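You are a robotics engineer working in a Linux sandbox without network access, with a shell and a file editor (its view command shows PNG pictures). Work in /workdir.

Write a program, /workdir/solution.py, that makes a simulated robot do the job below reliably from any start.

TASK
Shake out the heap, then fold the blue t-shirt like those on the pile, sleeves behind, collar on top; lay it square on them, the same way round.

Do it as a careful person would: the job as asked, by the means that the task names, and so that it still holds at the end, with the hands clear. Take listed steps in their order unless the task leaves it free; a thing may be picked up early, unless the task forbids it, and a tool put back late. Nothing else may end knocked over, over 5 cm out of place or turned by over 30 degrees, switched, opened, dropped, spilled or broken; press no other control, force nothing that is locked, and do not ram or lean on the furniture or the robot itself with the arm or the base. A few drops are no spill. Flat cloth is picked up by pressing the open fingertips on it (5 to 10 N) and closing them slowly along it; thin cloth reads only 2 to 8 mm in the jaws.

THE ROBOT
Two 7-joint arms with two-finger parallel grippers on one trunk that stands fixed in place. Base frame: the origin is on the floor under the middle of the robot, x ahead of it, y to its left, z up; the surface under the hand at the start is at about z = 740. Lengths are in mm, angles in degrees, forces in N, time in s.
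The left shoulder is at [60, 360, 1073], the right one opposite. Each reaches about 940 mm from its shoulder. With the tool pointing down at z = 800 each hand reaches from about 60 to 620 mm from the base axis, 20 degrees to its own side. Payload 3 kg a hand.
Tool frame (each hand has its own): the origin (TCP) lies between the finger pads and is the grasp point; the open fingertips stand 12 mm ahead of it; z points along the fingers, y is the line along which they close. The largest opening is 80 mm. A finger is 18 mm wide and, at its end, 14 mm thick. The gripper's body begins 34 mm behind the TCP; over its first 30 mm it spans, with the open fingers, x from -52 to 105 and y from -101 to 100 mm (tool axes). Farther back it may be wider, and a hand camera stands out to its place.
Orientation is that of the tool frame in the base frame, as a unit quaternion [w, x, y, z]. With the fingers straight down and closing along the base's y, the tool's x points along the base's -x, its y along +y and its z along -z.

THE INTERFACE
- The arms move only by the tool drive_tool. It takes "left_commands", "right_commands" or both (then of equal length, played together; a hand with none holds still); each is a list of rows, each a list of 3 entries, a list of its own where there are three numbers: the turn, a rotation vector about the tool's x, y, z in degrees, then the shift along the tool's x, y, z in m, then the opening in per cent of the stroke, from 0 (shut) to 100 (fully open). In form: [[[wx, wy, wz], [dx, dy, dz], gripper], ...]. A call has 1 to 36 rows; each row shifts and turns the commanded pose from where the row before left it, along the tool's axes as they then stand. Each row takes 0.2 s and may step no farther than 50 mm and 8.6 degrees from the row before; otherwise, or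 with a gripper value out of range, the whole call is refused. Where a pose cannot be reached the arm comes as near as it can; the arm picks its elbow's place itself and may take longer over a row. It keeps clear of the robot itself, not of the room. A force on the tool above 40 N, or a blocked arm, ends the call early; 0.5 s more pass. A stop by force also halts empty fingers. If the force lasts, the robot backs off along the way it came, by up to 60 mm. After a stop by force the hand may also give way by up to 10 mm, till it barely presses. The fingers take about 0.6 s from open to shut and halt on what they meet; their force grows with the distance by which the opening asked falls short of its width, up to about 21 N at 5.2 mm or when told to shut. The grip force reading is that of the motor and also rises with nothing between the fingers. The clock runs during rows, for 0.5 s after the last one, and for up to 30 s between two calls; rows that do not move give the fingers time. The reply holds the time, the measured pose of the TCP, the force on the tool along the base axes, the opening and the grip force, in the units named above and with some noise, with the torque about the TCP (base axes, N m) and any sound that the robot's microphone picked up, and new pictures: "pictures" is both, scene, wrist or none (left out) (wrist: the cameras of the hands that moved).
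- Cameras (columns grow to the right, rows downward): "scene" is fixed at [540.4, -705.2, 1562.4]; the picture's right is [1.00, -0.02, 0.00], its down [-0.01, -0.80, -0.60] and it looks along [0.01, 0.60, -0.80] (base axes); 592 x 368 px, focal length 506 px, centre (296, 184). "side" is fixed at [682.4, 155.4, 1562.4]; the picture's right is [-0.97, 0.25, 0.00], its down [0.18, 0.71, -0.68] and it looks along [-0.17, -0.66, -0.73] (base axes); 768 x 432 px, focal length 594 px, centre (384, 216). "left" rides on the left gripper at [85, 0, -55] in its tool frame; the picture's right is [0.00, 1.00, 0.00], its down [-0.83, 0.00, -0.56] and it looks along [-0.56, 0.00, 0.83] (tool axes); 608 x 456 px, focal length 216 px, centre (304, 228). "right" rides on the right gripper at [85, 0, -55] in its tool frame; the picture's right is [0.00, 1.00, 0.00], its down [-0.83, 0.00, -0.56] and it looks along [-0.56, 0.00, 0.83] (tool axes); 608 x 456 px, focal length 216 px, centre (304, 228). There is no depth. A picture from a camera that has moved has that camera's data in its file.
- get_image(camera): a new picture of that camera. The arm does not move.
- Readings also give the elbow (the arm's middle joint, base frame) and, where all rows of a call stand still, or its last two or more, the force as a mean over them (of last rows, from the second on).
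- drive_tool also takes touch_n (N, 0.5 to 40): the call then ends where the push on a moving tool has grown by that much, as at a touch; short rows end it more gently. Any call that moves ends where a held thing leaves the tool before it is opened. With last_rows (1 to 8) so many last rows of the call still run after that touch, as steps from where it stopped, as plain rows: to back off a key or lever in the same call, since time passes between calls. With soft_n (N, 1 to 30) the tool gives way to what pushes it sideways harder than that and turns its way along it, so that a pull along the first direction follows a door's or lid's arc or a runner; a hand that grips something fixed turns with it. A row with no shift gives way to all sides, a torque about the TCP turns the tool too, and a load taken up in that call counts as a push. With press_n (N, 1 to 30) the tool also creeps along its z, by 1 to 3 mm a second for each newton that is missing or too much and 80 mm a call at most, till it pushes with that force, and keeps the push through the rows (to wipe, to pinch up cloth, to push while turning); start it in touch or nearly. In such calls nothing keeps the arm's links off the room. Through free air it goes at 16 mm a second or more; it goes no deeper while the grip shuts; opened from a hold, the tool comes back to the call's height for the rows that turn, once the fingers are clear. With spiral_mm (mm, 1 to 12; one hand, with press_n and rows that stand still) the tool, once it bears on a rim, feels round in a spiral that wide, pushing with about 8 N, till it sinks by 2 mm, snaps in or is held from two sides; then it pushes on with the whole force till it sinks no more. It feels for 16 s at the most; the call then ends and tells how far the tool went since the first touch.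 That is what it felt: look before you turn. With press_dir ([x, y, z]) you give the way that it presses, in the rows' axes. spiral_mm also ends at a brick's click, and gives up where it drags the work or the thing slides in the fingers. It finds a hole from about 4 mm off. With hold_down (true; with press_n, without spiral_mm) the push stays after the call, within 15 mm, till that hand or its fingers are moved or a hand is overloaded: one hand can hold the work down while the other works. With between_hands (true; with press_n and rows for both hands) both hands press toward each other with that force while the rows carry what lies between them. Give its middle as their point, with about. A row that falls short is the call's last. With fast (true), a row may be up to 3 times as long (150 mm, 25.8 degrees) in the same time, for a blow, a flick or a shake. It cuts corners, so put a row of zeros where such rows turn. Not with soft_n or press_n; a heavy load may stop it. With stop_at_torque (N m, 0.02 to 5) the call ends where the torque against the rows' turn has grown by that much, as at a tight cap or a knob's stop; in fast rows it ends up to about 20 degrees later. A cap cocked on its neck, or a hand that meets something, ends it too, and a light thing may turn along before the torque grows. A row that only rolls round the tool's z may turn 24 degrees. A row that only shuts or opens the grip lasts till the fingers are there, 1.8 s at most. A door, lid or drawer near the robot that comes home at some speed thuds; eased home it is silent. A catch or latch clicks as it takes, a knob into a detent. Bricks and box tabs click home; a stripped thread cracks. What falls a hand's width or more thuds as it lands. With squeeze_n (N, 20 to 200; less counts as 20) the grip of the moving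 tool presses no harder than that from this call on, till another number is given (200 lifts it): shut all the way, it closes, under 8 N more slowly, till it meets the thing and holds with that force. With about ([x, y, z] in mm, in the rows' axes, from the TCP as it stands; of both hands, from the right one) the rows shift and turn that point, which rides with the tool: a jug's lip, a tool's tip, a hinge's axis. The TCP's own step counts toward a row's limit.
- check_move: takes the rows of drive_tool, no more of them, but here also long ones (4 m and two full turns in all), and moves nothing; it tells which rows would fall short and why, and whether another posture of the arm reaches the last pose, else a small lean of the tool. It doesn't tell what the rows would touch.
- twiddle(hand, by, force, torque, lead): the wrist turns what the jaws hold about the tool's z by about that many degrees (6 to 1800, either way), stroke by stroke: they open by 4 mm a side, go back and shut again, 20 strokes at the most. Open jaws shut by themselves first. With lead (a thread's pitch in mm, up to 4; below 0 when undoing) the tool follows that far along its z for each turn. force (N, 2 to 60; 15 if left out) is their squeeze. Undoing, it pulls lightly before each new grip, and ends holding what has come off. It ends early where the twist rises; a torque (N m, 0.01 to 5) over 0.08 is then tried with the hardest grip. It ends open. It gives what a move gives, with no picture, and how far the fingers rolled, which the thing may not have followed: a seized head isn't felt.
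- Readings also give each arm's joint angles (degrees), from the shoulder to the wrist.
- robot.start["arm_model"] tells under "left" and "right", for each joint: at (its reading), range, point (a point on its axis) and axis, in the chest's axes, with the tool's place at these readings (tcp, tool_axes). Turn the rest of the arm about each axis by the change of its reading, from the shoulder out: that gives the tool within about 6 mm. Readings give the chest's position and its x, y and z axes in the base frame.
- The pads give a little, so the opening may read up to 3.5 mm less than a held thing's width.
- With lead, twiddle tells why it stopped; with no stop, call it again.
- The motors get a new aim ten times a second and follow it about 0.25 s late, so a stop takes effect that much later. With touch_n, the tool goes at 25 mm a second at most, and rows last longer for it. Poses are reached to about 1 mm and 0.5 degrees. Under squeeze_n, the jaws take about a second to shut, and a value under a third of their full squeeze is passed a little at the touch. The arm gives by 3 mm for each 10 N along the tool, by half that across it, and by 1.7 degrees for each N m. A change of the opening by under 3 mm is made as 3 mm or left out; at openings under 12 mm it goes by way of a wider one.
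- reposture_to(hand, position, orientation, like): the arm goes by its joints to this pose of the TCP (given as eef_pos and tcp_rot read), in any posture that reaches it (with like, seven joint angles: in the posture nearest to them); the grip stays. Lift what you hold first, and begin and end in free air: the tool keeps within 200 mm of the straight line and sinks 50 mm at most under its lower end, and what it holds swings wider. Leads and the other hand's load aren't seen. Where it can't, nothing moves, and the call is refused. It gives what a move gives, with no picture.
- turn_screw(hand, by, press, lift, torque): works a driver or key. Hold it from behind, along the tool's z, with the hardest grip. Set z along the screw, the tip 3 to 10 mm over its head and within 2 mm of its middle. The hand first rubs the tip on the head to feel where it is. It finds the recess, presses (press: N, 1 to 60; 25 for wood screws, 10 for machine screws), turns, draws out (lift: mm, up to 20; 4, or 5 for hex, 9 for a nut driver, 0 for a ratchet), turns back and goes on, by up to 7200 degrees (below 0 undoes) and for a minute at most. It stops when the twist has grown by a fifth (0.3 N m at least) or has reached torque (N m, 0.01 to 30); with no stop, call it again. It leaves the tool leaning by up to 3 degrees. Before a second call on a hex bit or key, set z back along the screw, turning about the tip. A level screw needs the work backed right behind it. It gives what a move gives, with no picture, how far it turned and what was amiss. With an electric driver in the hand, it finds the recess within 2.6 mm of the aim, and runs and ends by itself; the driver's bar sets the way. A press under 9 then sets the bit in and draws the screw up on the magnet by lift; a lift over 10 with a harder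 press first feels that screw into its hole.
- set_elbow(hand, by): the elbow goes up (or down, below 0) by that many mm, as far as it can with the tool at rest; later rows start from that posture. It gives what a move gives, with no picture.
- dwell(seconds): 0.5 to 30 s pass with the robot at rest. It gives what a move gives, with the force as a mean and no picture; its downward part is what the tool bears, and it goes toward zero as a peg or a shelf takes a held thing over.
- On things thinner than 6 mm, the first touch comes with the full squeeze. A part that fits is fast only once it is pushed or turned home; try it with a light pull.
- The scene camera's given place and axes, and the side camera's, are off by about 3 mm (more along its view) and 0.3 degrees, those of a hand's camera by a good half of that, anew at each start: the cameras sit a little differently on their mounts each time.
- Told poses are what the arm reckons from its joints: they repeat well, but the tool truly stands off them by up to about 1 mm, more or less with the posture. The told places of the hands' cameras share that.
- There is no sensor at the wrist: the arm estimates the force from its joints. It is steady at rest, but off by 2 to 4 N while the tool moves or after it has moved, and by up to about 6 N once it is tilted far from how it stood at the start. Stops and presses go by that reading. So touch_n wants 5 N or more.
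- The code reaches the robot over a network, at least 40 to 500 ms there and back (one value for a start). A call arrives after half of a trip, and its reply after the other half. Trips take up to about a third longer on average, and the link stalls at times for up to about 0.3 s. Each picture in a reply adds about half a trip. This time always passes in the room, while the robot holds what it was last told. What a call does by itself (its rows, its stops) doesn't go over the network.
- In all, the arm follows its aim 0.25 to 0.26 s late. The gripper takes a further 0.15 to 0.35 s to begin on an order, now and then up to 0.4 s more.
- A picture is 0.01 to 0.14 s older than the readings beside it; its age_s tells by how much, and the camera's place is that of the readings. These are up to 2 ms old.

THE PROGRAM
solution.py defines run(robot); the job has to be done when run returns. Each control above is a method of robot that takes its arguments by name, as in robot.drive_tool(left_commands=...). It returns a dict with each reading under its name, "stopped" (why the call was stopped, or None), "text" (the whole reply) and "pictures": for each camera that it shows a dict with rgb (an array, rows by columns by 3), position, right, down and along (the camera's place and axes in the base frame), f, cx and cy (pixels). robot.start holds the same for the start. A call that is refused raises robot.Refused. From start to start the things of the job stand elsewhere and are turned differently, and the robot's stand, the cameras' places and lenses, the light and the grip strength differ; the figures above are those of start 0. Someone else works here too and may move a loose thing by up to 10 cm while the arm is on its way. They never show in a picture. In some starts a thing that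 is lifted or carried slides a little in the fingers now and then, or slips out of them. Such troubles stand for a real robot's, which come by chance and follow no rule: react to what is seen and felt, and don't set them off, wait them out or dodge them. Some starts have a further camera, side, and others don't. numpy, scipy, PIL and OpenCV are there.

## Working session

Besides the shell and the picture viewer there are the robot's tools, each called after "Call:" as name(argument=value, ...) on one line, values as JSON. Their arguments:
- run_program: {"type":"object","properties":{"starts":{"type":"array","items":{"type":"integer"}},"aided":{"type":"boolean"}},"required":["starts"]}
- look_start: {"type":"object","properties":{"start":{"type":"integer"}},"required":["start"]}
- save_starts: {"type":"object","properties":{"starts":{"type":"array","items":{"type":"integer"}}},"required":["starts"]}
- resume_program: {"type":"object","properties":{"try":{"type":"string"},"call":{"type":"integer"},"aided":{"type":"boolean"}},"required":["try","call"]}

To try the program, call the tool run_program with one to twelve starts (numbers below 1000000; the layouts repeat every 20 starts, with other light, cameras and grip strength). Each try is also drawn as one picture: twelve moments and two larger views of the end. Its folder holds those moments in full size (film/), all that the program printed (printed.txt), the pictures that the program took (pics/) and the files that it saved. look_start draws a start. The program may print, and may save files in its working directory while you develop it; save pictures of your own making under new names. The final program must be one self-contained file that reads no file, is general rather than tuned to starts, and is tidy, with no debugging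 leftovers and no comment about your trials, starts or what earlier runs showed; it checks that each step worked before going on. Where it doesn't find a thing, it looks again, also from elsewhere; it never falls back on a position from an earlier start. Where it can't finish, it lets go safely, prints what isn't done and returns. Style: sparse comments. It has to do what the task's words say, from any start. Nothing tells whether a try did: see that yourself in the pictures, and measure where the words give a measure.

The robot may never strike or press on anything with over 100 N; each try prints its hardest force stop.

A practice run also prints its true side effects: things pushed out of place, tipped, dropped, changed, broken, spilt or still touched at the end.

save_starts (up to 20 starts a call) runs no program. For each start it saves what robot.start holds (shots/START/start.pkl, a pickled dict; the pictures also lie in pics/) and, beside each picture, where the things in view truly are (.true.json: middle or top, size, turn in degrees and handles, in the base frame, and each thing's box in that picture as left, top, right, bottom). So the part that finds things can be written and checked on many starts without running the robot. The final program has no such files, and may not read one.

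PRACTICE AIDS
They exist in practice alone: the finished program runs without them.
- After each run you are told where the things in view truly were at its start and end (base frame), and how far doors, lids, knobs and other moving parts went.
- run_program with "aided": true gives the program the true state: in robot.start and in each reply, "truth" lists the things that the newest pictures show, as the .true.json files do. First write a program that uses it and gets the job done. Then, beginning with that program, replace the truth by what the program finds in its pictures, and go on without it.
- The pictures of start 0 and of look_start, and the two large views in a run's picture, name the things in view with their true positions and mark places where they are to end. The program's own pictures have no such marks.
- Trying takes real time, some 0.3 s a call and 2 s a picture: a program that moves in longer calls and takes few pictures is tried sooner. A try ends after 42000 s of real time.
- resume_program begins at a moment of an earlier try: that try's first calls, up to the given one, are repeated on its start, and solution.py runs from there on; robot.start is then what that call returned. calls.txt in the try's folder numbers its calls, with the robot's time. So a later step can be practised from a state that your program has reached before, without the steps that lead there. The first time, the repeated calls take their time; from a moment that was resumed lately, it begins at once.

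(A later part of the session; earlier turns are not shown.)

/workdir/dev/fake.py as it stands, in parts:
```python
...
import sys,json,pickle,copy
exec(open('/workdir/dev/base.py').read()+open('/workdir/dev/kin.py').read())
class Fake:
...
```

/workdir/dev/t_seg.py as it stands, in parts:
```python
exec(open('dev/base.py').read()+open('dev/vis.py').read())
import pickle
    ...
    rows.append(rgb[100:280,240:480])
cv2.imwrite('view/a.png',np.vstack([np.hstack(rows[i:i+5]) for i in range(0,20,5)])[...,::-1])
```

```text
[20.7 real 332] n=29 right at [ 480. -150. 1289.] err [-0.  0. -1.] 0.3d gap 3.4 F [0.1, 0.6, 0.0] 
[23.3 real 374] n=10 right at [ 480. -150. 1289.] err [-0.  0. -1.] 0.3d gap 3.4 F [-1.8, 0.7, 0.1] 
[28.5 real 465] n=23 left at [ 419. -130. 1000.] err [-1.  0. -0.] 0.4d gap 80.0 F [-0.6, 1.0, 1.0] | right at [ 482. -641.  775.] err [ 2. -1. -0.] 0.3d gap 3.4 F [-1.2, 1.4, 0.9] 
   truth laid [[584.0, -166.0, 743.0], [389.0, -339.0, 767.0], [481.0, -651.0, 765.0], [422.0, -201.0, 751.0]] neck [344.0, -447.0, 742.0] open 0.57 top 773.0
second [ 422. -201.] [-0.26129581  0.96525877]
[30.7 real 495] n=7 left at [ 427. -218.  759.] err [-0.  0. -0.] 0.1d gap 40.0 F [-0.9, -0.4, 1.9] 
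[31.9 real 511] n=3 left at [ 426. -218.  755.] err [-1.  0. -4.] 0.1d gap 40.0 F [-1.9, -0.3, 4.8] 
[37.5 real 583] n=1 left at [ 426. -218.  755.] err [-0. -0.  0.] 0.3d gap 4.0 F [-0.4, -0.5, 3.5] 
   truth pinched [[584.0, -166.0, 743.0], [397.0, -338.0, 771.0], [481.0, -650.0, 765.0], [420.0, -198.0, 750.0]] neck [348.0, -443.0, 743.0] open 0.55 top 777.0
[40.7 real 637] n=13 left at [ 480.  -90. 1150.] err [ 0. -0. -0.] 0.4d gap 4.0 F [-0.3, -1.6, 1.1] | right at [ 482. -510. 1149.] err [ 2.  0. -1.] 0.4d gap 3.4 F [-0.5, 1.1, 0.9] 
   truth T [[507.0, -152.0, 815.0], [458.0, -459.0, 822.0], [481.0, -519.0, 1139.0], [480.0, -69.0, 1145.0]] neck [455.0, -301.0, 1024.0] open 0.2 top 1151.0
[43.5 real 669] n=10 left at [ 480.  -90. 1150.] err [ 0. -0.  0.] 0.4d gap 4.0 F [0.0, -1.3, 1.4] | right at [ 481. -510. 1150.] err [ 1. -0. -0.] 0.3d gap 3.4 F [-0.6, 0.1, -0.5] 
   truth T shaken [[488.0, -153.0, 813.0], [486.0, -467.0, 820.0], [481.0, -520.0, 1139.0], [480.0, -69.0, 1145.0]] neck [457.0, -302.0, 1025.0] open 0.19 top 1151.0
[48.1 real 730] n=19 left at [640. -90. 764.] err [ 0.  0. -0.] 0.4d gap 4.0 F [-1.7, -0.9, 1.0] | right at [ 641. -511.  764.] err [ 1. -1. -1.] 0.1d gap 3.4 F [-1.2, 0.5, 0.7] 
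[53.3 real 753] n=17 left at [ 400.   49. 1100.] err [ 0. -1.  0.] 0.2d gap 80.0 F [-0.4, -0.7, -0.6] | right at [ 371. -300. 1179.] err [ 1.  0. -1.] 0.4d gap 80.0 F [-0.8, 1.1, 0.9] 
   truth flat [[324.0, -152.0, 744.0], [339.0, -472.0, 746.0], [641.0, -522.0, 749.0], [641.0, -68.0, 760.0]] neck [533.0, -304.0, 749.0] open 0.7 top 782.0
754.4247741699219
755.7998774051666
clock 1798917659.3358333

start 4: the program ran to its end; ended at 55 s after 16 calls; force stops 0; side effects: none; picture: runs/004_start4/film.png
truly, at the start (base frame, mm): blue t-shirt middle [650.0, -313.0, 775.0], its own corners (two of the hem, then the upper outer ends) [[643.0, -357.0, 741.0], [623.0, -307.0, 742.0], [640.0, -197.0, 741.0], [708.0, -353.0, 741.0]], the middle of its top edge [651.0, -283.0, 796.0], 18% lying open; folded pink t-shirt middle [597.0, 127.0, 771.0], turned -85.0 degrees; folded yellow t-shirt middle [601.0, 131.0, 750.0], turned -86.0 degrees; washing basket middle [879.0, 92.0, 770.0], turned -87.0 degrees
truly, at the end (base frame, mm): blue t-shirt middle [394.0, -306.0, 749.0], its own corners (two of the hem, then the upper outer ends) [[573.0, -163.0, 742.0], [584.0, -447.0, 753.0], [315.0, -515.0, 741.0], [313.0, -73.0, 758.0]], the middle of its top edge [348.0, -298.0, 742.0], 64% lying open; folded pink t-shirt middle [597.0, 127.0, 771.0], turned -85.0 degrees; folded yellow t-shirt middle [601.0, 131.0, 750.0], turned -86.0 degrees
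40.0 F [0.6, 1.9, 5.6] 
[12.3 real 149] n=1 right at [ 619. -221.  757.] err [1. 0. 0.] 0.4d gap 8.4 F [-0.2, 0.3, 6.7] 
   truth pinched [[643.0, -357.0, 741.0], [623.0, -307.0, 742.0], [625.0, -215.0, 741.0], [708.0, -353.0, 741.0]] neck [651.0, -270.0, 776.0] open 0.18 top 849.0
[17.5 real 280] n=21 right at [ 478. -152. 1288.] err [-2. -2. -2.] 0.1d gap 6.8 F [1.0, -1.6, 0.0] 
[22.9 real 395] n=23 left at [ 419. -130. 1000.] err [-1. -0. -0.] 0.1d gap 80.0 F [-1.0, -0.4, 0.6] | right at [ 480. -639.  772.] err [ 0.  1. -3.] 0.1d gap 6.8 F [0.5, 1.1, 1.3] 
   truth laid [[464.0, -226.0, 742.0], [466.0, -360.0, 778.0], [472.0, -643.0, 744.0], [529.0, -227.0, 756.0]] neck [480.0, -413.0, 778.0] open 0.37 top 800.0
second [ 529. -227.] [0.1122     0.99368564]
[26.5 real 459] n=10 left at [ 527. -245.  759.] err [-0. -0. -0.] 0.2d gap 40.0 F [-0.2, -1.1, 1.9] 
[28.0 real 482] n=3 left at [ 527. -245.  756.] err [ 0. -1. -3.] 0.3d gap 40.0 F [-1.3, -0.6, 4.7] 
[30.7 real 528] n=1 left at [ 527. -246.  756.] err [ 0. -0. -0.] 0.3d gap 4.7 F [1.6, -0.5, 5.8] 
   truth pinched [[464.0, -227.0, 742.0], [467.0, -361.0, 778.0], [472.0, -643.0, 744.0], [530.0, -230.0, 763.0]] neck [480.0, -414.0, 778.0] open 0.36 top 800.0
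[34.3 real 596] n=13 left at [ 482.  -92. 1148.] err [ 2. -2. -2.] 0.7d gap 4.7 F [-0.4, -1.5, 0.2] | right at [ 480. -511. 1147.] err [-0. -1. -3.] 0.2d gap 6.8 F [0.8, 0.4, 0.2] 
   truth T [[488.0, -158.0, 861.0], [456.0, -444.0, 857.0], [474.0, -515.0, 1118.0], [484.0, -75.0, 1155.0]] neck [447.0, -298.0, 1062.0] open 0.19 top 1157.0
[37.7 real 656] n=10 left at [ 482.  -92. 1148.] err [ 2. -2. -2.] 0.6d gap 4.7 F [0.2, -1.6, 1.5] | right at [ 480. -511. 1146.] err [-0. -1. -4.] 0.2d gap 6.8 F [0.2, -0.3, 1.3] 
   truth T shaken [[477.0, -157.0, 859.0], [464.0, -446.0, 855.0], [475.0, -515.0, 1118.0], [484.0, -76.0, 1155.0]] neck [449.0, -299.0, 1056.0] open 0.18 top 1157.0
[42.9 real 751] n=19 left at [320. -88. 763.] err [ 0.  2. -2.] 0.6d gap 4.7 F [1.2, -1.5, 2.2] | right at [ 320. -510.  763.] err [ 0.  0. -2.] 0.3d gap 6.8 F [3.0, 0.2, 2.6] 
[48.3 real 789] n=17 left at [ 402.   49. 1099.] err [ 2. -1. -1.] 0.6d gap 79.7 F [1.0, -0.3, 0.9] | right at [ 369. -301. 1177.] err [-1. -1. -3.] 0.4d gap 79.7 F [0.4, -0.2, -0.8] 
   truth flat [[573.0, -163.0, 742.0], [584.0, -447.0, 753.0], [315.0, -515.0, 741.0], [313.0, -73.0, 758.0]] neck [348.0, -298.0, 742.0] open 0.64 top 777.0
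790.9365148544312
792.4698345661163
clock 1798917718.824851

start 6: the program ran to its end; ended at 60 s after 17 calls; force stops 0; side effects: none; picture: runs/004_start6/film.png
truly, at the start (base frame, mm): blue t-shirt middle [650.0, -287.0, 775.0], its own corners (two of the hem, then the upper outer ends) [[657.0, -243.0, 741.0], [677.0, -293.0, 742.0], [659.0, -403.0, 741.0], [592.0, -247.0, 741.0]], the middle of its top edge [649.0, -317.0, 796.0], 19% lying open; folded pink t-shirt middle [598.0, 113.0, 771.0], turned -100.0 degrees; folded yellow t-shirt middle [599.0, 107.0, 750.0], turned -101.0 degrees; washing basket middle [889.0, 110.0, 770.0], turned -83.0 degrees
truly, at the end (base frame, mm): blue t-shirt middle [603.0, -272.0, 750.0], its own corners (two of the hem, then the upper outer ends) [[605.0, -85.0, 749.0], [460.0, -263.0, 742.0], [645.0, -522.0, 743.0], [645.0, -73.0, 768.0]], the middle of its top edge [694.0, -324.0, 743.0], 45% lying open; folded pink t-shirt middle [598.0, 113.0, 771.0], turned -100.0 degrees; folded yellow t-shirt middle [599.0, 107.0, 750.0], turned -101.0 degrees
p 5.1 F [-0.7, 2.1, 7.2] 
   truth pinched [[657.0, -243.0, 741.0], [677.0, -293.0, 742.0], [659.0, -399.0, 741.0], [592.0, -247.0, 741.0]] neck [650.0, -321.0, 788.0] open 0.18 top 850.0
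[18.1 real 280] n=18 right at [ 479. -148. 1285.] err [-1.  2. -5.] 0.4d gap 4.8 F [0.6, 1.9, -2.0] 
[21.6 real 356] n=10 right at [ 478. -147. 1284.] err [-2.  3. -6.] 0.4d gap 4.8 F [2.7, 1.9, -3.3] 
[27.8 real 492] n=23 left at [ 421. -130. 1000.] err [1. 0. 0.] 0.5d gap 80.1 F [0.6, -0.4, 0.4] | right at [ 480. -640.  773.] err [ 0.  0. -2.] 0.4d gap 4.8 F [0.7, 1.2, -2.6] 
   truth laid [[530.0, -229.0, 742.0], [468.0, -382.0, 742.0], [482.0, -651.0, 758.0], [501.0, -205.0, 766.0]] neck [556.0, -455.0, 745.0] open 0.38 top 780.0
second [ 501. -205.] [0.09559955 0.99541987]
[31.2 real 558] n=10 left at [ 500. -223.  760.] err [1. 0. 1.] 0.1d gap 40.0 F [-1.0, 0.9, 1.6] 
[32.6 real 586] n=3 left at [ 500. -223.  757.] err [ 1.  0. -2.] 0.2d gap 40.0 F [-0.5, 0.1, 4.5] 
[35.0 real 635] n=1 left at [ 501. -223.  757.] err [ 0. -0. -0.] 0.4d gap 4.8 F [0.6, 2.1, 6.6] 
   truth pinched [[511.0, -226.0, 741.0], [468.0, -382.0, 742.0], [483.0, -651.0, 758.0], [502.0, -205.0, 763.0]] neck [557.0, -455.0, 748.0] open 0.36 top 781.0
[39.3 real 714] n=13 left at [ 482.  -91. 1145.] err [ 2. -1. -5.] 0.6d gap 4.8 F [0.0, 0.4, 0.6] | right at [ 481. -508. 1148.] err [ 1.  2. -2.] 0.3d gap 4.8 F [2.8, 2.9, -1.5] 
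   truth T [[483.0, -91.0, 1101.0], [495.0, -265.0, 931.0], [483.0, -519.0, 1133.0], [482.0, -72.0, 1151.0]] neck [530.0, -319.0, 1089.0] open 0.22 top 1160.0
[42.6 real 773] n=10 left at [ 482.  -90. 1145.] err [ 2. -0. -5.] 0.5d gap 4.8 F [-0.3, -1.7, 0.9] | right at [ 480. -508. 1148.] err [ 0.  2. -2.] 0.3d gap 4.8 F [2.1, 1.2, -1.5] 
   truth T shaken [[483.0, -91.0, 1099.0], [494.0, -265.0, 926.0], [482.0, -519.0, 1133.0], [482.0, -72.0, 1151.0]] neck [528.0, -319.0, 1087.0] open 0.22 top 1160.0
[47.6 real 864] n=19 left at [640. -91. 761.] err [-0. -1. -4.] 0.7d gap 4.8 F [-3.1, -0.2, 2.8] | right at [ 640. -510.  762.] err [-0.  0. -3.] 0.3d gap 4.8 F [-2.0, 3.4, -0.8] 
[53.5 real 904] n=17 left at [ 402.   50. 1096.] err [ 2.  0. -4.] 0.6d gap 79.9 F [-2.2, -0.3, 0.3] | right at [ 369. -298. 1177.] err [-1.  2. -3.] 0.3d gap 79.9 F [1.6, 0.6, -2.2] 
   truth flat [[605.0, -85.0, 749.0], [460.0, -263.0, 742.0], [645.0, -522.0, 743.0], [645.0, -73.0, 768.0]] neck [694.0, -324.0, 743.0] open 0.45 top 770.0
905.7904641628265
907.2105574607849
clock 1798917808.6205418

start 7: the program ran to its end; ended at 46 s after 16 calls; force stops 0; side effects: none; picture: runs/004_start7/film.png
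truly, at the start (base frame, mm): blue t-shirt middle [650.0, -237.0, 775.0], its own corners (two of the hem, then the upper outer ends) [[657.0, -193.0, 741.0], [677.0, -243.0, 742.0], [659.0, -353.0, 741.0], [592.0, -197.0, 741.0]], the middle of its top edge [649.0, -267.0, 796.0], 19% lying open; folded pink t-shirt middle [589.0, 181.0, 771.0], turned -85.0 degrees; folded yellow t-shirt middle [594.0, 185.0, 750.0], turned -86.0 degrees; washing basket middle [882.0, 149.0, 770.0], turned -86.0 degrees
truly, at the end (base frame, mm): blue t-shirt middle [564.0, -290.0, 748.0], its own corners (two of the hem, then the upper outer ends) [[388.0, -118.0, 749.0], [382.0, -405.0, 741.0], [654.0, -526.0, 753.0], [639.0, -88.0, 744.0]], the middle of its top edge [574.0, -323.0, 746.0], 65% lying open; folded pink t-shirt middle [589.0, 181.0, 771.0], turned -85.0 degrees; folded yellow t-shirt middle [594.0, 185.0, 750.0], turned -86.0 degrees
-0.1, 5.0] 
[9.0 real 83] n=1 right at [ 668. -337.  757.] err [ 0. -0.  0.] 0.1d gap 5.7 F [-0.2, 0.0, 5.5] 
   truth pinched [[657.0, -193.0, 741.0], [677.0, -244.0, 742.0], [666.0, -353.0, 745.0], [592.0, -197.0, 741.0]] neck [650.0, -273.0, 790.0] open 0.18 top 853.0
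[13.2 real 194] n=18 right at [ 481. -149. 1288.] err [ 1.  1. -2.] 0.4d gap 5.5 F [0.4, -0.7, -0.9] 
[19.1 real 329] n=23 left at [ 420. -130. 1000.] err [-0. -0.  0.] 0.1d gap 80.0 F [-1.9, 0.2, -0.8] | right at [ 481. -639.  776.] err [1. 1. 1.] 0.4d gap 5.5 F [0.7, 0.0, -0.5] 
   truth laid [[510.0, -228.0, 742.0], [463.0, -346.0, 746.0], [488.0, -655.0, 764.0], [426.0, -237.0, 741.0]] neck [428.0, -483.0, 742.0] open 0.37 top 786.0
second [ 426. -237.] [0.10413325 0.99456335]
[21.9 real 388] n=10 left at [ 424. -256.  760.] err [-0. -1.  1.] 0.2d gap 39.9 F [-0.6, -1.4, -1.2] 
[23.0 real 416] n=3 left at [ 424. -256.  755.] err [-0. -1. -4.] 0.2d gap 39.8 F [-2.0, -0.7, 6.7] 
[24.8 real 456] n=1 left at [ 425. -256.  755.] err [ 1. -0.  0.] 0.1d gap 6.6 F [-1.2, -3.3, 6.5] 
   truth pinched [[510.0, -228.0, 742.0], [462.0, -345.0, 746.0], [488.0, -655.0, 764.0], [427.0, -243.0, 741.0]] neck [428.0, -483.0, 742.0] open 0.37 top 785.0
[28.7 real 529] n=13 left at [ 481.  -90. 1145.] err [ 1. -0. -5.] 0.3d gap 6.5 F [-1.4, -2.4, -0.5] | right at [ 483. -509. 1149.] err [ 3.  1. -1.] 0.5d gap 5.5 F [0.0, 1.7, -0.6] 
   truth T [[485.0, -121.0, 870.0], [486.0, -407.0, 849.0], [489.0, -525.0, 1137.0], [481.0, -77.0, 1131.0]] neck [461.0, -321.0, 1073.0] open 0.17 top 1154.0
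[31.4 real 573] n=10 left at [ 481.  -90. 1145.] err [ 1. -0. -5.] 0.2d gap 6.5 F [-1.3, -3.7, -1.5] | right at [ 482. -509. 1150.] err [ 2.  1. -0.] 0.5d gap 5.5 F [-0.9, 0.6, -0.4] 
   truth T shaken [[486.0, -119.0, 867.0], [479.0, -410.0, 848.0], [489.0, -524.0, 1138.0], [481.0, -77.0, 1131.0]] neck [466.0, -321.0, 1071.0] open 0.16 top 1155.0
[35.8 real 652] n=19 left at [639. -90. 761.] err [-1.  0. -4.] 0.4d gap 6.5 F [-1.4, -3.5, -2.4] | right at [ 641. -510.  764.] err [ 1.  0. -1.] 0.3d gap 5.5 F [-1.1, 0.0, 0.3] 
[40.8 real 679] n=17 left at [ 401.   50. 1095.] err [ 1. -0. -5.] 0.2d gap 80.0 F [-1.1, -0.9, -1.8] | right at [ 371. -299. 1179.] err [ 1.  1. -1.] 0.3d gap 79.6 F [0.0, -0.9, 0.1] 
   truth flat [[388.0, -118.0, 749.0], [382.0, -405.0, 741.0], [654.0, -526.0, 753.0], [639.0, -88.0, 744.0]] neck [574.0, -323.0, 746.0] open 0.65 top 773.0
680.3168804645538
681.7879085540771
clock 1798917605.5960026

start 8: the program ran to its end; ended at 56 s after 16 calls; force stops 0; side effects: none; picture: runs/004_start8/film.png
truly, at the start (base frame, mm): blue t-shirt middle [650.0, -313.0, 775.0], its own corners (two of the hem, then the upper outer ends) [[643.0, -357.0, 741.0], [623.0, -307.0, 742.0], [640.0, -198.0, 741.0], [708.0, -353.0, 741.0]], the middle of its top edge [651.0, -284.0, 796.0], 18% lying open; folded pink t-shirt middle [628.0, 79.0, 771.0], turned -82.0 degrees; folded yellow t-shirt middle [632.0, 85.0, 750.0], turned -83.0 degrees
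truly, at the end (base frame, mm): blue t-shirt middle [408.0, -320.0, 748.0], its own corners (two of the hem, then the upper outer ends) [[608.0, -204.0, 745.0], [584.0, -488.0, 744.0], [304.0, -516.0, 741.0], [320.0, -71.0, 761.0]], the middle of its top edge [370.0, -320.0, 747.0], 69% lying open; folded pink t-shirt middle [628.0, 79.0, 771.0], turned -82.0 degrees; folded yellow t-shirt middle [632.0, 85.0, 750.0], turned -83.0 degrees
9 F [-2.1, 1.4, 4.9] 
[9.6 real 116] n=1 right at [ 622. -217.  758.] err [ 0. -0.  0.] 0.4d gap 6.1 F [-0.3, 0.6, 6.8] 
   truth pinched [[643.0, -357.0, 741.0], [623.0, -307.0, 742.0], [626.0, -217.0, 741.0], [708.0, -353.0, 741.0]] neck [654.0, -272.0, 783.0] open 0.18 top 851.0
[14.7 real 265] n=22 right at [ 479. -151. 1287.] err [-1. -1. -3.] 0.5d gap 5.3 F [-1.0, 0.8, 0.9] 
[19.8 real 395] n=23 left at [ 419. -130. 1000.] err [-1.  0. -0.] 0.3d gap 80.2 F [-0.1, 0.5, 0.5] | right at [ 477. -639.  771.] err [-3.  1. -4.] 0.5d gap 5.3 F [-0.6, 0.5, 1.4] 
   truth laid [[463.0, -307.0, 750.0], [420.0, -409.0, 742.0], [476.0, -643.0, 750.0], [519.0, -241.0, 746.0]] neck [524.0, -486.0, 742.0] open 0.33 top 793.0
second [ 519. -241.] [0.56003819 0.82846679]
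[23.2 real 472] n=13 left at [ 508. -256.  759.] err [-1. -0. -0.] 0.2d gap 39.9 F [0.1, -0.6, 1.0] 
[24.4 real 498] n=3 left at [ 508. -256.  755.] err [-1. -0. -4.] 0.2d gap 40.3 F [-0.4, 0.5, 5.4] 
[29.9 real 604] n=1 left at [ 509. -257.  755.] err [ 0. -0. -0.] 0.3d gap 3.8 F [0.1, 0.8, 6.5] 
   truth pinched [[462.0, -307.0, 750.0], [420.0, -409.0, 741.0], [476.0, -643.0, 749.0], [520.0, -241.0, 750.0]] neck [526.0, -484.0, 742.0] open 0.31 top 793.0
[33.1 real 663] n=13 left at [ 478.  -90. 1146.] err [-2. -0. -4.] 0.0d gap 3.8 F [0.4, -0.8, -1.1] | right at [ 478. -510. 1146.] err [-2.  0. -4.] 0.6d gap 5.3 F [-1.0, 1.1, 0.2] 
   truth T [[465.0, -193.0, 827.0], [475.0, -484.0, 858.0], [476.0, -514.0, 1125.0], [479.0, -70.0, 1141.0]] neck [503.0, -328.0, 1084.0] open 0.16 top 1155.0
[35.8 real 710] n=10 left at [ 479.  -90. 1146.] err [-1.  0. -4.] 0.2d gap 3.8 F [0.6, -0.3, -0.4] | right at [ 478. -510. 1146.] err [-2.  0. -4.] 0.5d gap 5.3 F [-0.8, 0.8, 0.2] 
   truth T shaken [[466.0, -193.0, 824.0], [460.0, -485.0, 857.0], [477.0, -514.0, 1124.0], [479.0, -70.0, 1142.0]] neck [506.0, -328.0, 1084.0] open 0.16 top 1155.0
[40.3 real 797] n=19 left at [320. -88. 760.] err [-0.  2. -5.] 0.2d gap 3.8 F [1.4, -0.9, -0.4] | right at [ 318. -507.  761.] err [-2.  3. -4.] 0.8d gap 5.3 F [0.5, 0.3, 3.2] 
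[50.3 real 869] n=17 left at [ 399.   50. 1097.] err [-1.  0. -3.] 0.6d gap 79.8 F [0.7, -1.3, 0.3] | right at [ 369. -299. 1177.] err [-1.  1. -3.] 0.4d gap 80.2 F [-0.2, 1.1, 0.5] 
   truth flat [[608.0, -204.0, 745.0], [584.0, -488.0, 744.0], [304.0, -516.0, 741.0], [320.0, -71.0, 761.0]] neck [370.0, -320.0, 747.0] open 0.69 top 771.0
870.5423059463501
871.9025809764862
clock 1798917773.7304442

start 10: the program ran to its end; ended at 58 s after 16 calls; force stops 0; side effects: none; picture: runs/004_start10/film.png
truly, at the start (base frame, mm): blue t-shirt middle [647.0, -259.0, 772.0], its own corners (two of the hem, then the upper outer ends) [[726.0, -255.0, 741.0], [654.0, -264.0, 741.0], [598.0, -161.0, 741.0], [702.0, -336.0, 741.0]], the middle of its top edge [563.0, -237.0, 745.0], 21% lying open; folded pink t-shirt middle [613.0, 167.0, 771.0], turned -81.0 degrees; folded yellow t-shirt middle [616.0, 174.0, 750.0], turned -82.0 degrees
truly, at the end (base frame, mm): blue t-shirt middle [536.0, -299.0, 747.0], its own corners (two of the hem, then the upper outer ends) [[334.0, -154.0, 742.0], [356.0, -459.0, 742.0], [637.0, -521.0, 751.0], [630.0, -67.0, 749.0]], the middle of its top edge [526.0, -300.0, 750.0], 69% lying open; folded pink t-shirt middle [613.0, 167.0, 771.0], turned -81.0 degrees; folded yellow t-shirt middle [616.0, 174.0, 750.0], turned -82.0 degrees
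p 40.2 F [-2.1, 0.5, 7.6] 
[11.7 real 114] n=1 right at [ 602. -168.  756.] err [-0. -0.  0.] 0.4d gap 4.2 F [-1.1, 1.0, 7.0] 
   truth pinched [[726.0, -255.0, 741.0], [654.0, -263.0, 741.0], [601.0, -160.0, 744.0], [702.0, -336.0, 741.0]] neck [563.0, -237.0, 745.0] open 0.2 top 849.0
[18.1 real 265] n=28 right at [ 482. -149. 1286.] err [ 2.  1. -4.] 0.6d gap 3.8 F [-1.7, 0.7, 0.1] 
[24.1 real 391] n=23 left at [ 421. -129. 1001.] err [1. 1. 1.] 0.2d gap 80.0 F [0.7, -0.9, 1.1] | right at [ 480. -638.  774.] err [-0.  2. -2.] 0.3d gap 3.8 F [-1.8, 1.2, 0.6] 
   truth laid [[510.0, -290.0, 741.0], [627.0, -351.0, 742.0], [479.0, -649.0, 762.0], [434.0, -193.0, 741.0]] neck [394.0, -435.0, 745.0] open 0.4 top 782.0
second [ 434. -193.] [-0.54055251  0.84131027]
[27.4 real 451] n=7 left at [ 444. -208.  759.] err [-0. -0. -0.] 0.2d gap 40.0 F [1.2, 0.0, 0.9] 
[28.7 real 473] n=3 left at [ 444. -208.  756.] err [-0. -0. -4.] 0.2d gap 40.0 F [1.7, -2.8, 4.3] 
[34.4 real 570] n=1 left at [ 444. -209.  755.] err [ 1. -0. -0.] 0.3d gap 4.0 F [0.3, 0.0, 7.8] 
   truth pinched [[510.0, -290.0, 741.0], [627.0, -351.0, 742.0], [479.0, -649.0, 761.0], [433.0, -192.0, 745.0]] neck [393.0, -435.0, 746.0] open 0.39 top 781.0
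[38.8 real 633] n=13 left at [ 481.  -88. 1146.] err [ 1.  2. -4.] 0.4d gap 4.0 F [1.8, 1.2, -0.7] | right at [ 481. -509. 1147.] err [ 1.  1. -3.] 0.5d gap 3.8 F [-0.8, 0.4, 0.4] 
   truth T [[489.0, -155.0, 823.0], [486.0, -455.0, 831.0], [480.0, -520.0, 1136.0], [480.0, -68.0, 1135.0]] neck [456.0, -298.0, 1024.0] open 0.19 top 1148.0
[41.8 real 677] n=10 left at [ 480.  -88. 1146.] err [ 0.  2. -4.] 0.4d gap 4.0 F [2.0, -2.4, 0.4] | right at [ 481. -509. 1148.] err [ 1.  1. -2.] 0.5d gap 3.8 F [-0.9, 1.4, 0.4] 
   truth T shaken [[484.0, -155.0, 821.0], [492.0, -457.0, 830.0], [480.0, -520.0, 1136.0], [480.0, -68.0, 1135.0]] neck [456.0, -299.0, 1024.0] open 0.19 top 1149.0
[46.8 real 760] n=19 left at [639. -90. 760.] err [-1.  0. -4.] 0.5d gap 4.0 F [1.3, -1.5, 1.1] | right at [ 639. -509.  762.] err [-1.  1. -3.] 0.4d gap 4.0 F [-0.4, 0.5, -0.1] 
[51.8 real 792] n=17 left at [ 401.   51. 1096.] err [ 1.  1. -4.] 0.3d gap 80.0 F [1.5, -1.3, -0.1] | right at [ 372. -299. 1177.] err [ 2.  1. -3.] 0.3d gap 80.0 F [0.0, -0.4, -0.1] 
   truth flat [[334.0, -154.0, 742.0], [356.0, -459.0, 742.0], [637.0, -521.0, 751.0], [630.0, -67.0, 749.0]] neck [526.0, -300.0, 750.0] open 0.69 top 769.0
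793.298558473587
794.7532441616058
clock 1798917701.066813

start 15: the program ran to its end; ended at 54 s after 17 calls; force stops 0; side effects: none; picture: runs/004_start15/film.png
truly, at the start (base frame, mm): blue t-shirt middle [650.0, -263.0, 775.0], its own corners (two of the hem, then the upper outer ends) [[643.0, -307.0, 741.0], [623.0, -257.0, 742.0], [640.0, -147.0, 741.0], [708.0, -303.0, 741.0]], the middle of its top edge [651.0, -233.0, 796.0], 18% lying open; folded pink t-shirt middle [624.0, 167.0, 771.0], turned -112.0 degrees; folded yellow t-shirt middle [624.0, 169.0, 750.0], turned -113.0 degrees; washing basket middle [904.0, 167.0, 770.0], turned -88.0 degrees
truly, at the end (base frame, mm): blue t-shirt middle [563.0, -303.0, 747.0], its own corners (two of the hem, then the upper outer ends) [[371.0, -147.0, 742.0], [376.0, -446.0, 753.0], [622.0, -514.0, 741.0], [648.0, -68.0, 760.0]], the middle of its top edge [567.0, -296.0, 746.0], 68% lying open; folded pink t-shirt middle [624.0, 167.0, 771.0], turned -112.0 degrees; folded yellow t-shirt middle [624.0, 169.0, 750.0], turned -113.0 degrees
6.8 F [-0.4, 1.8, 2.9] 
   truth pinched [[643.0, -307.0, 741.0], [623.0, -257.0, 742.0], [626.0, -166.0, 741.0], [708.0, -303.0, 741.0]] neck [654.0, -224.0, 786.0] open 0.18 top 851.0
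[17.0 real 256] n=21 right at [ 481. -150. 1290.] err [ 1. -0. -0.] 0.5d gap 6.4 F [-0.2, 1.7, -0.7] 
[19.5 real 314] n=10 right at [ 480. -150. 1290.] err [-0. -0. -0.] 0.2d gap 6.4 F [-1.6, 1.0, -1.0] 
[24.7 real 429] n=23 left at [ 421. -131. 1000.] err [ 1. -1. -0.] 0.2d gap 80.0 F [-0.8, 1.2, 0.0] | right at [ 482. -640.  775.] err [ 2. -0.  0.] 0.1d gap 6.4 F [0.5, 1.7, -1.0] 
   truth laid [[466.0, -219.0, 745.0], [394.0, -356.0, 754.0], [479.0, -639.0, 747.0], [534.0, -232.0, 764.0]] neck [463.0, -410.0, 769.0] open 0.36 top 793.0
second [ 534. -232.] [0.17044067 0.98536794]
[28.2 real 499] n=10 left at [ 531. -250.  759.] err [ 0. -0.  0.] 0.2d gap 40.4 F [0.8, 0.9, -0.3] 
[29.4 real 520] n=3 left at [ 532. -251.  755.] err [ 1. -1. -4.] 0.3d gap 40.4 F [-0.6, 2.2, 7.2] 
[31.6 real 562] n=1 left at [ 532. -250.  755.] err [0. 0. 0.] 0.2d gap 4.4 F [0.1, -0.2, 7.1] 
   truth pinched [[466.0, -220.0, 743.0], [394.0, -356.0, 754.0], [479.0, -639.0, 748.0], [545.0, -233.0, 758.0]] neck [462.0, -411.0, 769.0] open 0.35 top 794.0
[34.8 real 623] n=13 left at [ 479.  -90. 1147.] err [-1. -0. -3.] 0.2d gap 4.4 F [0.2, -0.4, 0.5] | right at [ 482. -510. 1150.] err [ 2. -0.  0.] 0.4d gap 6.4 F [-0.3, 1.7, -1.9] 
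   truth T [[487.0, -152.0, 866.0], [455.0, -445.0, 872.0], [481.0, -510.0, 1122.0], [489.0, -71.0, 1150.0]] neck [440.0, -289.0, 1074.0] open 0.2 top 1165.0
[37.5 real 673] n=10 left at [ 480.  -90. 1147.] err [-0. -0. -3.] 0.0d gap 4.4 F [-0.6, -1.1, 0.1] | right at [ 483. -510. 1150.] err [3. 0. 0.] 0.4d gap 6.4 F [-1.5, 2.4, -0.3] 
   truth T shaken [[477.0, -151.0, 864.0], [463.0, -446.0, 870.0], [483.0, -510.0, 1123.0], [489.0, -71.0, 1150.0]] neck [451.0, -290.0, 1071.0] open 0.18 top 1165.0
[42.7 real 773] n=19 left at [639. -89. 762.] err [-1.  1. -3.] 0.0d gap 4.4 F [0.0, -0.8, -0.2] | right at [ 641. -510.  765.] err [1. 0. 0.] 0.4d gap 6.4 F [-0.4, 2.3, -2.2] 
[48.7 real 805] n=17 left at [ 399.   50. 1096.] err [-1. -0. -4.] 0.2d gap 80.0 F [0.2, 0.4, 0.9] | right at [ 371. -301. 1180.] err [ 1. -1.  0.] 0.3d gap 80.0 F [-0.2, -0.2, -0.1] 
   truth flat [[371.0, -147.0, 742.0], [376.0, -446.0, 753.0], [622.0, -514.0, 741.0], [648.0, -68.0, 760.0]] neck [567.0, -296.0, 746.0] open 0.68 top 770.0
807.0992963314056
808.5459759235382
clock 1798917709.841058

start 17: the program ran to its end; ended at 56 s after 16 calls; force stops 0; side effects: none; picture: runs/004_start17/film.png
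truly, at the start (base frame, mm): blue t-shirt middle [650.0, -287.0, 775.0], its own corners (two of the hem, then the upper outer ends) [[657.0, -243.0, 741.0], [677.0, -293.0, 742.0], [659.0, -403.0, 741.0], [592.0, -247.0, 741.0]], the middle of its top edge [649.0, -317.0, 796.0], 19% lying open; folded pink t-shirt middle [599.0, 133.0, 771.0], turned -107.0 degrees; folded yellow t-shirt middle [600.0, 132.0, 750.0], turned -108.0 degrees; washing basket middle [898.0, 112.0, 770.0], turned -87.0 degrees
truly, at the end (base frame, mm): blue t-shirt middle [400.0, -284.0, 748.0], its own corners (two of the hem, then the upper outer ends) [[572.0, -102.0, 755.0], [579.0, -383.0, 742.0], [330.0, -524.0, 748.0], [324.0, -76.0, 750.0]], the middle of its top edge [368.0, -322.0, 742.0], 71% lying open; folded pink t-shirt middle [599.0, 133.0, 771.0], turned -107.0 degrees; folded yellow t-shirt middle [600.0, 132.0, 750.0], turned -108.0 degrees
2 F [-2.4, 1.0, 4.1] 
[16.1 real 222] n=1 right at [ 667. -387.  757.] err [0. 0. 0.] 0.4d gap 6.6 F [-3.0, 1.7, 4.5] 
   truth pinched [[657.0, -243.0, 741.0], [677.0, -293.0, 742.0], [662.0, -401.0, 744.0], [592.0, -247.0, 741.0]] neck [649.0, -322.0, 791.0] open 0.18 top 854.0
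[20.6 real 330] n=18 right at [ 480. -149. 1288.] err [-0.  1. -2.] 0.1d gap 6.2 F [-2.4, 1.0, 1.4] 
[26.6 real 438] n=23 left at [ 420. -130. 1001.] err [-0. -0.  1.] 0.1d gap 80.0 F [0.3, -0.1, -0.4] | right at [ 481. -640.  775.] err [ 1.  0. -0.] 0.3d gap 6.2 F [-0.9, 2.0, 0.0] 
   truth laid [[524.0, -229.0, 742.0], [419.0, -342.0, 746.0], [483.0, -653.0, 763.0], [422.0, -235.0, 741.0]] neck [427.0, -483.0, 743.0] open 0.38 top 784.0
second [ 422. -235.] [0.11251473 0.99365006]
[30.4 real 489] n=10 left at [ 420. -252.  759.] err [-0.  1.  0.] 0.3d gap 40.2 F [-1.3, -0.5, 1.1] 
[31.8 real 508] n=3 left at [ 420. -253.  756.] err [-0. -0. -3.] 0.2d gap 40.2 F [-1.6, -0.2, 5.5] 
[34.2 real 545] n=1 left at [ 420. -253.  756.] err [0. 0. 0.] 0.2d gap 6.2 F [-2.4, -0.5, 4.9] 
   truth pinched [[524.0, -229.0, 742.0], [418.0, -341.0, 747.0], [483.0, -653.0, 763.0], [424.0, -236.0, 741.0]] neck [427.0, -483.0, 742.0] open 0.37 top 783.0
[37.5 real 600] n=13 left at [ 481.  -91. 1149.] err [ 1. -1. -1.] 0.1d gap 6.2 F [-0.2, -1.0, -0.1] | right at [ 480. -509. 1150.] err [ 0.  1. -0.] 0.1d gap 6.2 F [-2.5, 1.2, 0.7] 
   truth T [[480.0, -109.0, 882.0], [471.0, -402.0, 848.0], [483.0, -522.0, 1137.0], [482.0, -73.0, 1133.0]] neck [469.0, -321.0, 1070.0] open 0.16 top 1157.0
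[40.5 real 649] n=10 left at [ 481.  -91. 1149.] err [ 1. -1. -1.] 0.1d gap 6.2 F [0.1, -0.6, 0.6] | right at [ 481. -509. 1150.] err [ 1.  1. -0.] 0.1d gap 6.2 F [-1.1, 1.6, 0.5] 
   truth T shaken [[487.0, -108.0, 880.0], [477.0, -403.0, 847.0], [483.0, -522.0, 1137.0], [482.0, -73.0, 1134.0]] neck [471.0, -321.0, 1070.0] open 0.16 top 1157.0
[45.5 real 736] n=19 left at [320. -90. 764.] err [ 0.  0. -1.] 0.3d gap 5.1 F [0.0, -1.2, 1.4] | right at [ 320. -510.  765.] err [ 0.  0. -0.] 0.2d gap 6.2 F [-1.9, 1.0, 2.0] 
[50.5 real 763] n=17 left at [ 401.   50. 1099.] err [ 1. -0. -1.] 0.3d gap 80.0 F [0.1, 0.1, 0.8] | right at [ 371. -299. 1179.] err [ 1.  1. -1.] 0.3d gap 80.0 F [-3.9, -0.8, 1.5] 
   truth flat [[572.0, -102.0, 755.0], [579.0, -383.0, 742.0], [330.0, -524.0, 748.0], [324.0, -76.0, 750.0]] neck [368.0, -322.0, 742.0] open 0.71 top 772.0
764.5379927158356
765.9993271827698
clock 1798917696.2288866

start 19: the program ran to its end; ended at 54 s after 16 calls; force stops 0; side effects: none; picture: runs/004_start19/film.png
truly, at the start (base frame, mm): blue t-shirt middle [653.0, -191.0, 772.0], its own corners (two of the hem, then the upper outer ends) [[574.0, -195.0, 741.0], [646.0, -186.0, 741.0], [702.0, -289.0, 741.0], [598.0, -114.0, 741.0]], the middle of its top edge [737.0, -213.0, 745.0], 20% lying open; folded pink t-shirt middle [613.0, 211.0, 771.0], turned -100.0 degrees; folded yellow t-shirt middle [614.0, 205.0, 750.0], turned -101.0 degrees; washing basket middle [905.0, 193.0, 770.0], turned -93.0 degrees
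truly, at the end (base frame, mm): blue t-shirt middle [553.0, -329.0, 746.0], its own corners (two of the hem, then the upper outer ends) [[386.0, -514.0, 742.0], [367.0, -215.0, 742.0], [640.0, -72.0, 751.0], [634.0, -506.0, 761.0]], the middle of its top edge [530.0, -308.0, 746.0], 67% lying open; folded pink t-shirt middle [613.0, 211.0, 771.0], turned -100.0 degrees; folded yellow t-shirt middle [614.0, 205.0, 750.0], turned -101.0 degrees
1, -0.4, 5.8] 
[11.1 real 131] n=1 right at [ 595. -110.  757.] err [0. 0. 0.] 0.1d gap 4.1 F [-3.7, 1.0, 4.7] 
   truth pinched [[574.0, -194.0, 741.0], [646.0, -186.0, 741.0], [702.0, -289.0, 741.0], [598.0, -114.0, 749.0]] neck [737.0, -213.0, 745.0] open 0.2 top 846.0
[16.8 real 267] n=25 right at [ 480. -153. 1286.] err [ 0. -3. -4.] 0.5d gap 3.5 F [-1.6, 0.6, -2.5] 
[22.8 real 396] n=23 left at [ 420. -130. 1000.] err [-0.  0. -0.] 0.3d gap 80.0 F [-1.1, -1.2, 0.3] | right at [ 482. -640.  770.] err [ 2.  0. -5.] 0.5d gap 3.5 F [-0.9, 0.8, 0.2] 
   truth laid [[461.0, -378.0, 773.0], [526.0, -289.0, 742.0], [519.0, -230.0, 752.0], [481.0, -637.0, 762.0]] neck [460.0, -412.0, 770.0] open 0.4 top 786.0
second [ 519. -230.] [-0.19058898  0.98166993]
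[25.3 real 440] n=8 left at [ 522. -248.  760.] err [-1. -0.  1.] 0.3d gap 40.6 F [-0.2, -1.4, 1.3] 
[26.5 real 460] n=3 left at [ 522. -248.  755.] err [ 0. -1. -4.] 0.4d gap 40.3 F [-0.7, 1.5, 7.2] 
[32.1 real 547] n=1 left at [ 523. -248.  755.] err [ 0.  0. -0.] 0.4d gap 4.1 F [-0.7, -0.8, 7.3] 
   truth pinched [[460.0, -378.0, 773.0], [531.0, -295.0, 742.0], [518.0, -230.0, 749.0], [481.0, -637.0, 762.0]] neck [460.0, -412.0, 770.0] open 0.38 top 786.0
[36.2 real 608] n=13 left at [ 481.  -92. 1147.] err [ 1. -2. -3.] 0.5d gap 4.1 F [-0.6, -1.0, -0.1] | right at [ 481. -512. 1146.] err [ 1. -2. -4.] 0.3d gap 3.5 F [-0.9, 0.5, -0.6] 
   truth T [[481.0, -497.0, 860.0], [489.0, -205.0, 830.0], [480.0, -72.0, 1142.0], [481.0, -510.0, 1138.0]] neck [453.0, -308.0, 1028.0] open 0.15 top 1154.0
[39.1 real 651] n=10 left at [ 481.  -91. 1147.] err [ 1. -1. -3.] 0.5d gap 4.1 F [-1.1, 0.0, 0.7] | right at [ 481. -513. 1146.] err [ 1. -3. -4.] 0.3d gap 3.5 F [-1.7, 1.4, -1.5] 
   truth T shaken [[480.0, -499.0, 860.0], [493.0, -204.0, 828.0], [480.0, -72.0, 1142.0], [481.0, -510.0, 1138.0]] neck [452.0, -307.0, 1026.0] open 0.15 top 1154.0
[43.6 real 723] n=19 left at [639. -90. 762.] err [-1.  0. -4.] 0.6d gap 4.1 F [-1.5, -1.9, 0.8] | right at [ 641. -511.  761.] err [ 1. -1. -4.] 0.3d gap 3.5 F [-1.2, 0.3, 2.5] 
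[48.7 real 753] n=17 left at [ 401.   50. 1098.] err [ 1. -0. -2.] 0.5d gap 80.0 F [-1.5, -0.9, -0.3] | right at [ 371. -302. 1176.] err [ 1. -2. -4.] 0.5d gap 79.5 F [-1.2, 0.8, -1.1] 
   truth flat [[386.0, -514.0, 742.0], [367.0, -215.0, 742.0], [640.0, -72.0, 751.0], [634.0, -506.0, 761.0]] neck [530.0, -308.0, 746.0] open 0.67 top 773.0
754.1649675369263
755.570779800415
clock 1798917686.4064128
```

```bash
cd /workdir; cat > dev/sheet.py <<'E'
import cv2,numpy as np,glob,sys,re
# sheet.py RUN name x0 x1 y0 y1 scale cols
run,name=sys.argv[1:3]; x0,x1,y0,y1=map(float,sys.argv[3:7]); sc=float(sys.argv[7]); cols=int(sys.argv[8])
ims=[]
for d in sorted(glob.glob(f'runs/{run}_start*'),key=lambda d:int(d.split('start')[-1])):
  for f in sorted(sum((glob.glob(f'{d}/{n}.png') for n in name.split(',')),[])):
    im=cv2.imread(f)[int((1020-x1)/2):int((1020-x0)/2),int((420-y1)/2):int((420-y0)/2)]
    im=cv2.resize(im,None,fx=sc,fy=sc,interpolation=cv2.INTER_CUBIC if sc>1 else cv2.INTER_AREA)
    cv2.putText(im,d.split('start')[-1]+' '+f.split('/')[-1][:-4],(3,14),0,.5,(0,0,255),1); ims.append(im)
while len(ims)%cols: ims.append(ims[0]*0)
cv2.imwrite(sys.argv[9] if len(sys.argv)>9 else 'view/a.png',np.vstack([np.hstack(ims[i:i+cols]) for i in range(0,len(ims),cols)]))
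E
python3 dev/sheet.py 004 map1 300 700 -700 -120 1.3 4 view/a.png;python3 dev/sheet.py 004 map2 220 760 -600 0 1.3 4 view/b.png
```

```text
(no output)
```

View /workdir/view/a.png

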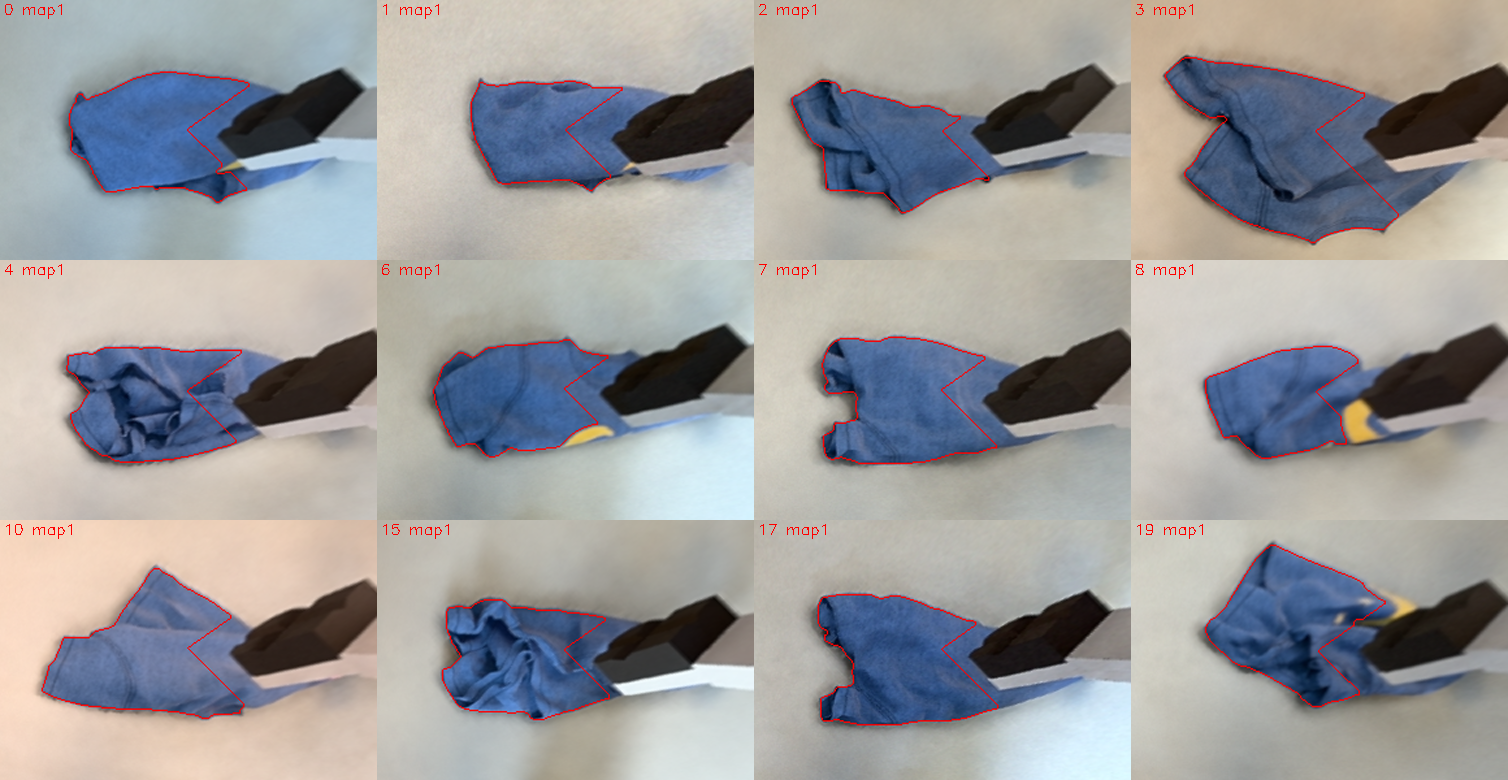

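View /workdir/view/b.png

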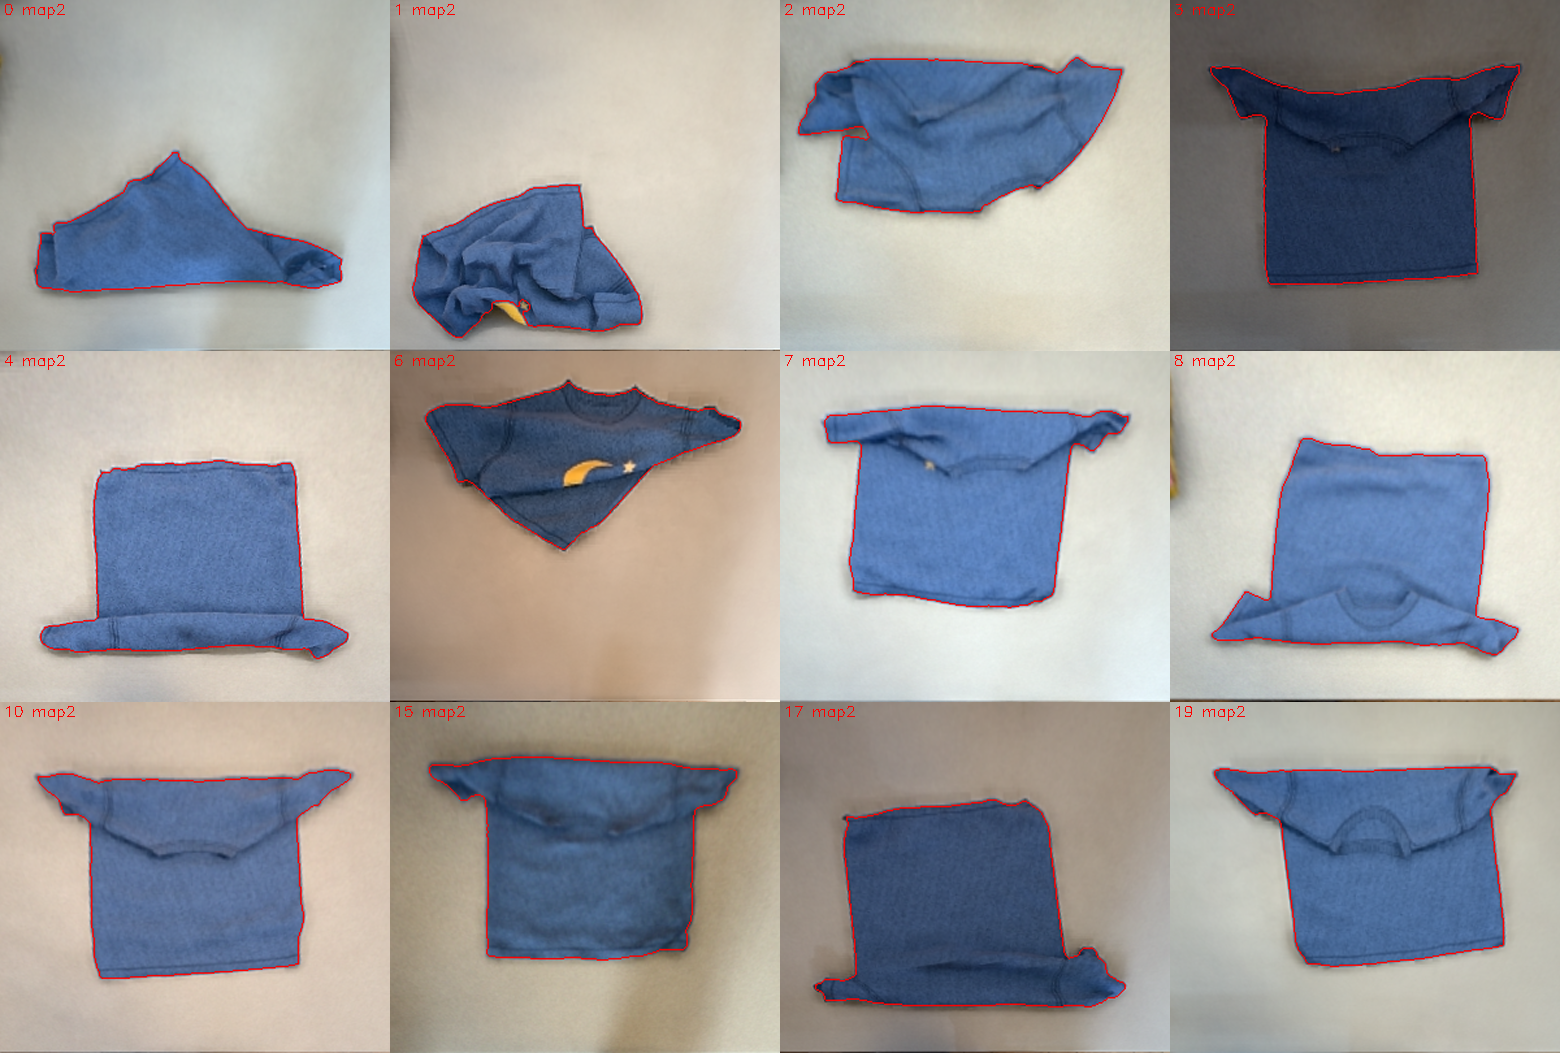

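```bash
cd /workdir; python3 - <<'E'
exec(open('dev/base.py').read()+open('dev/vis.py').read())
ims=[]
for s,(x0,x1,y0,y1) in ((6,(420,740,-560,-30)),(2,(410,730,-550,-20)),(3,(300,660,-560,-30)),(19,(330,690,-560,-30))):
    im=cv2.imread(f'runs/004_start{s}/map2.png')[int((1020-x0-360)/2):int((1020-x0)/2),int((420-y1)/2):int((420-y0)/2)]
    im=cv2.resize(im,None,fx=3,fy=3,interpolation=cv2.INTER_CUBIC); im=np.clip(im*(1.8 if s==3 else 1.1),0,255).astype('u1')
    for x in range(300,800,50):
        r=int((x0+360-x)*1.5); cv2.putText(im,str(x),(0,r+4),0,.4,(0,0,0))
        for y in range(-550,0,50):
            c=int((y1-y)*1.5); cv2.circle(im,(c,r),1,(0,255,255),-1); cv2.putText(im,str(y),(c-14,10),0,.4,(0,0,0))
    ims.append(im)
cv2.imwrite('view/a.png',np.vstack([np.hstack(ims[:2]),np.hstack(ims[2:])]))
E
```

```text
(no output)
```

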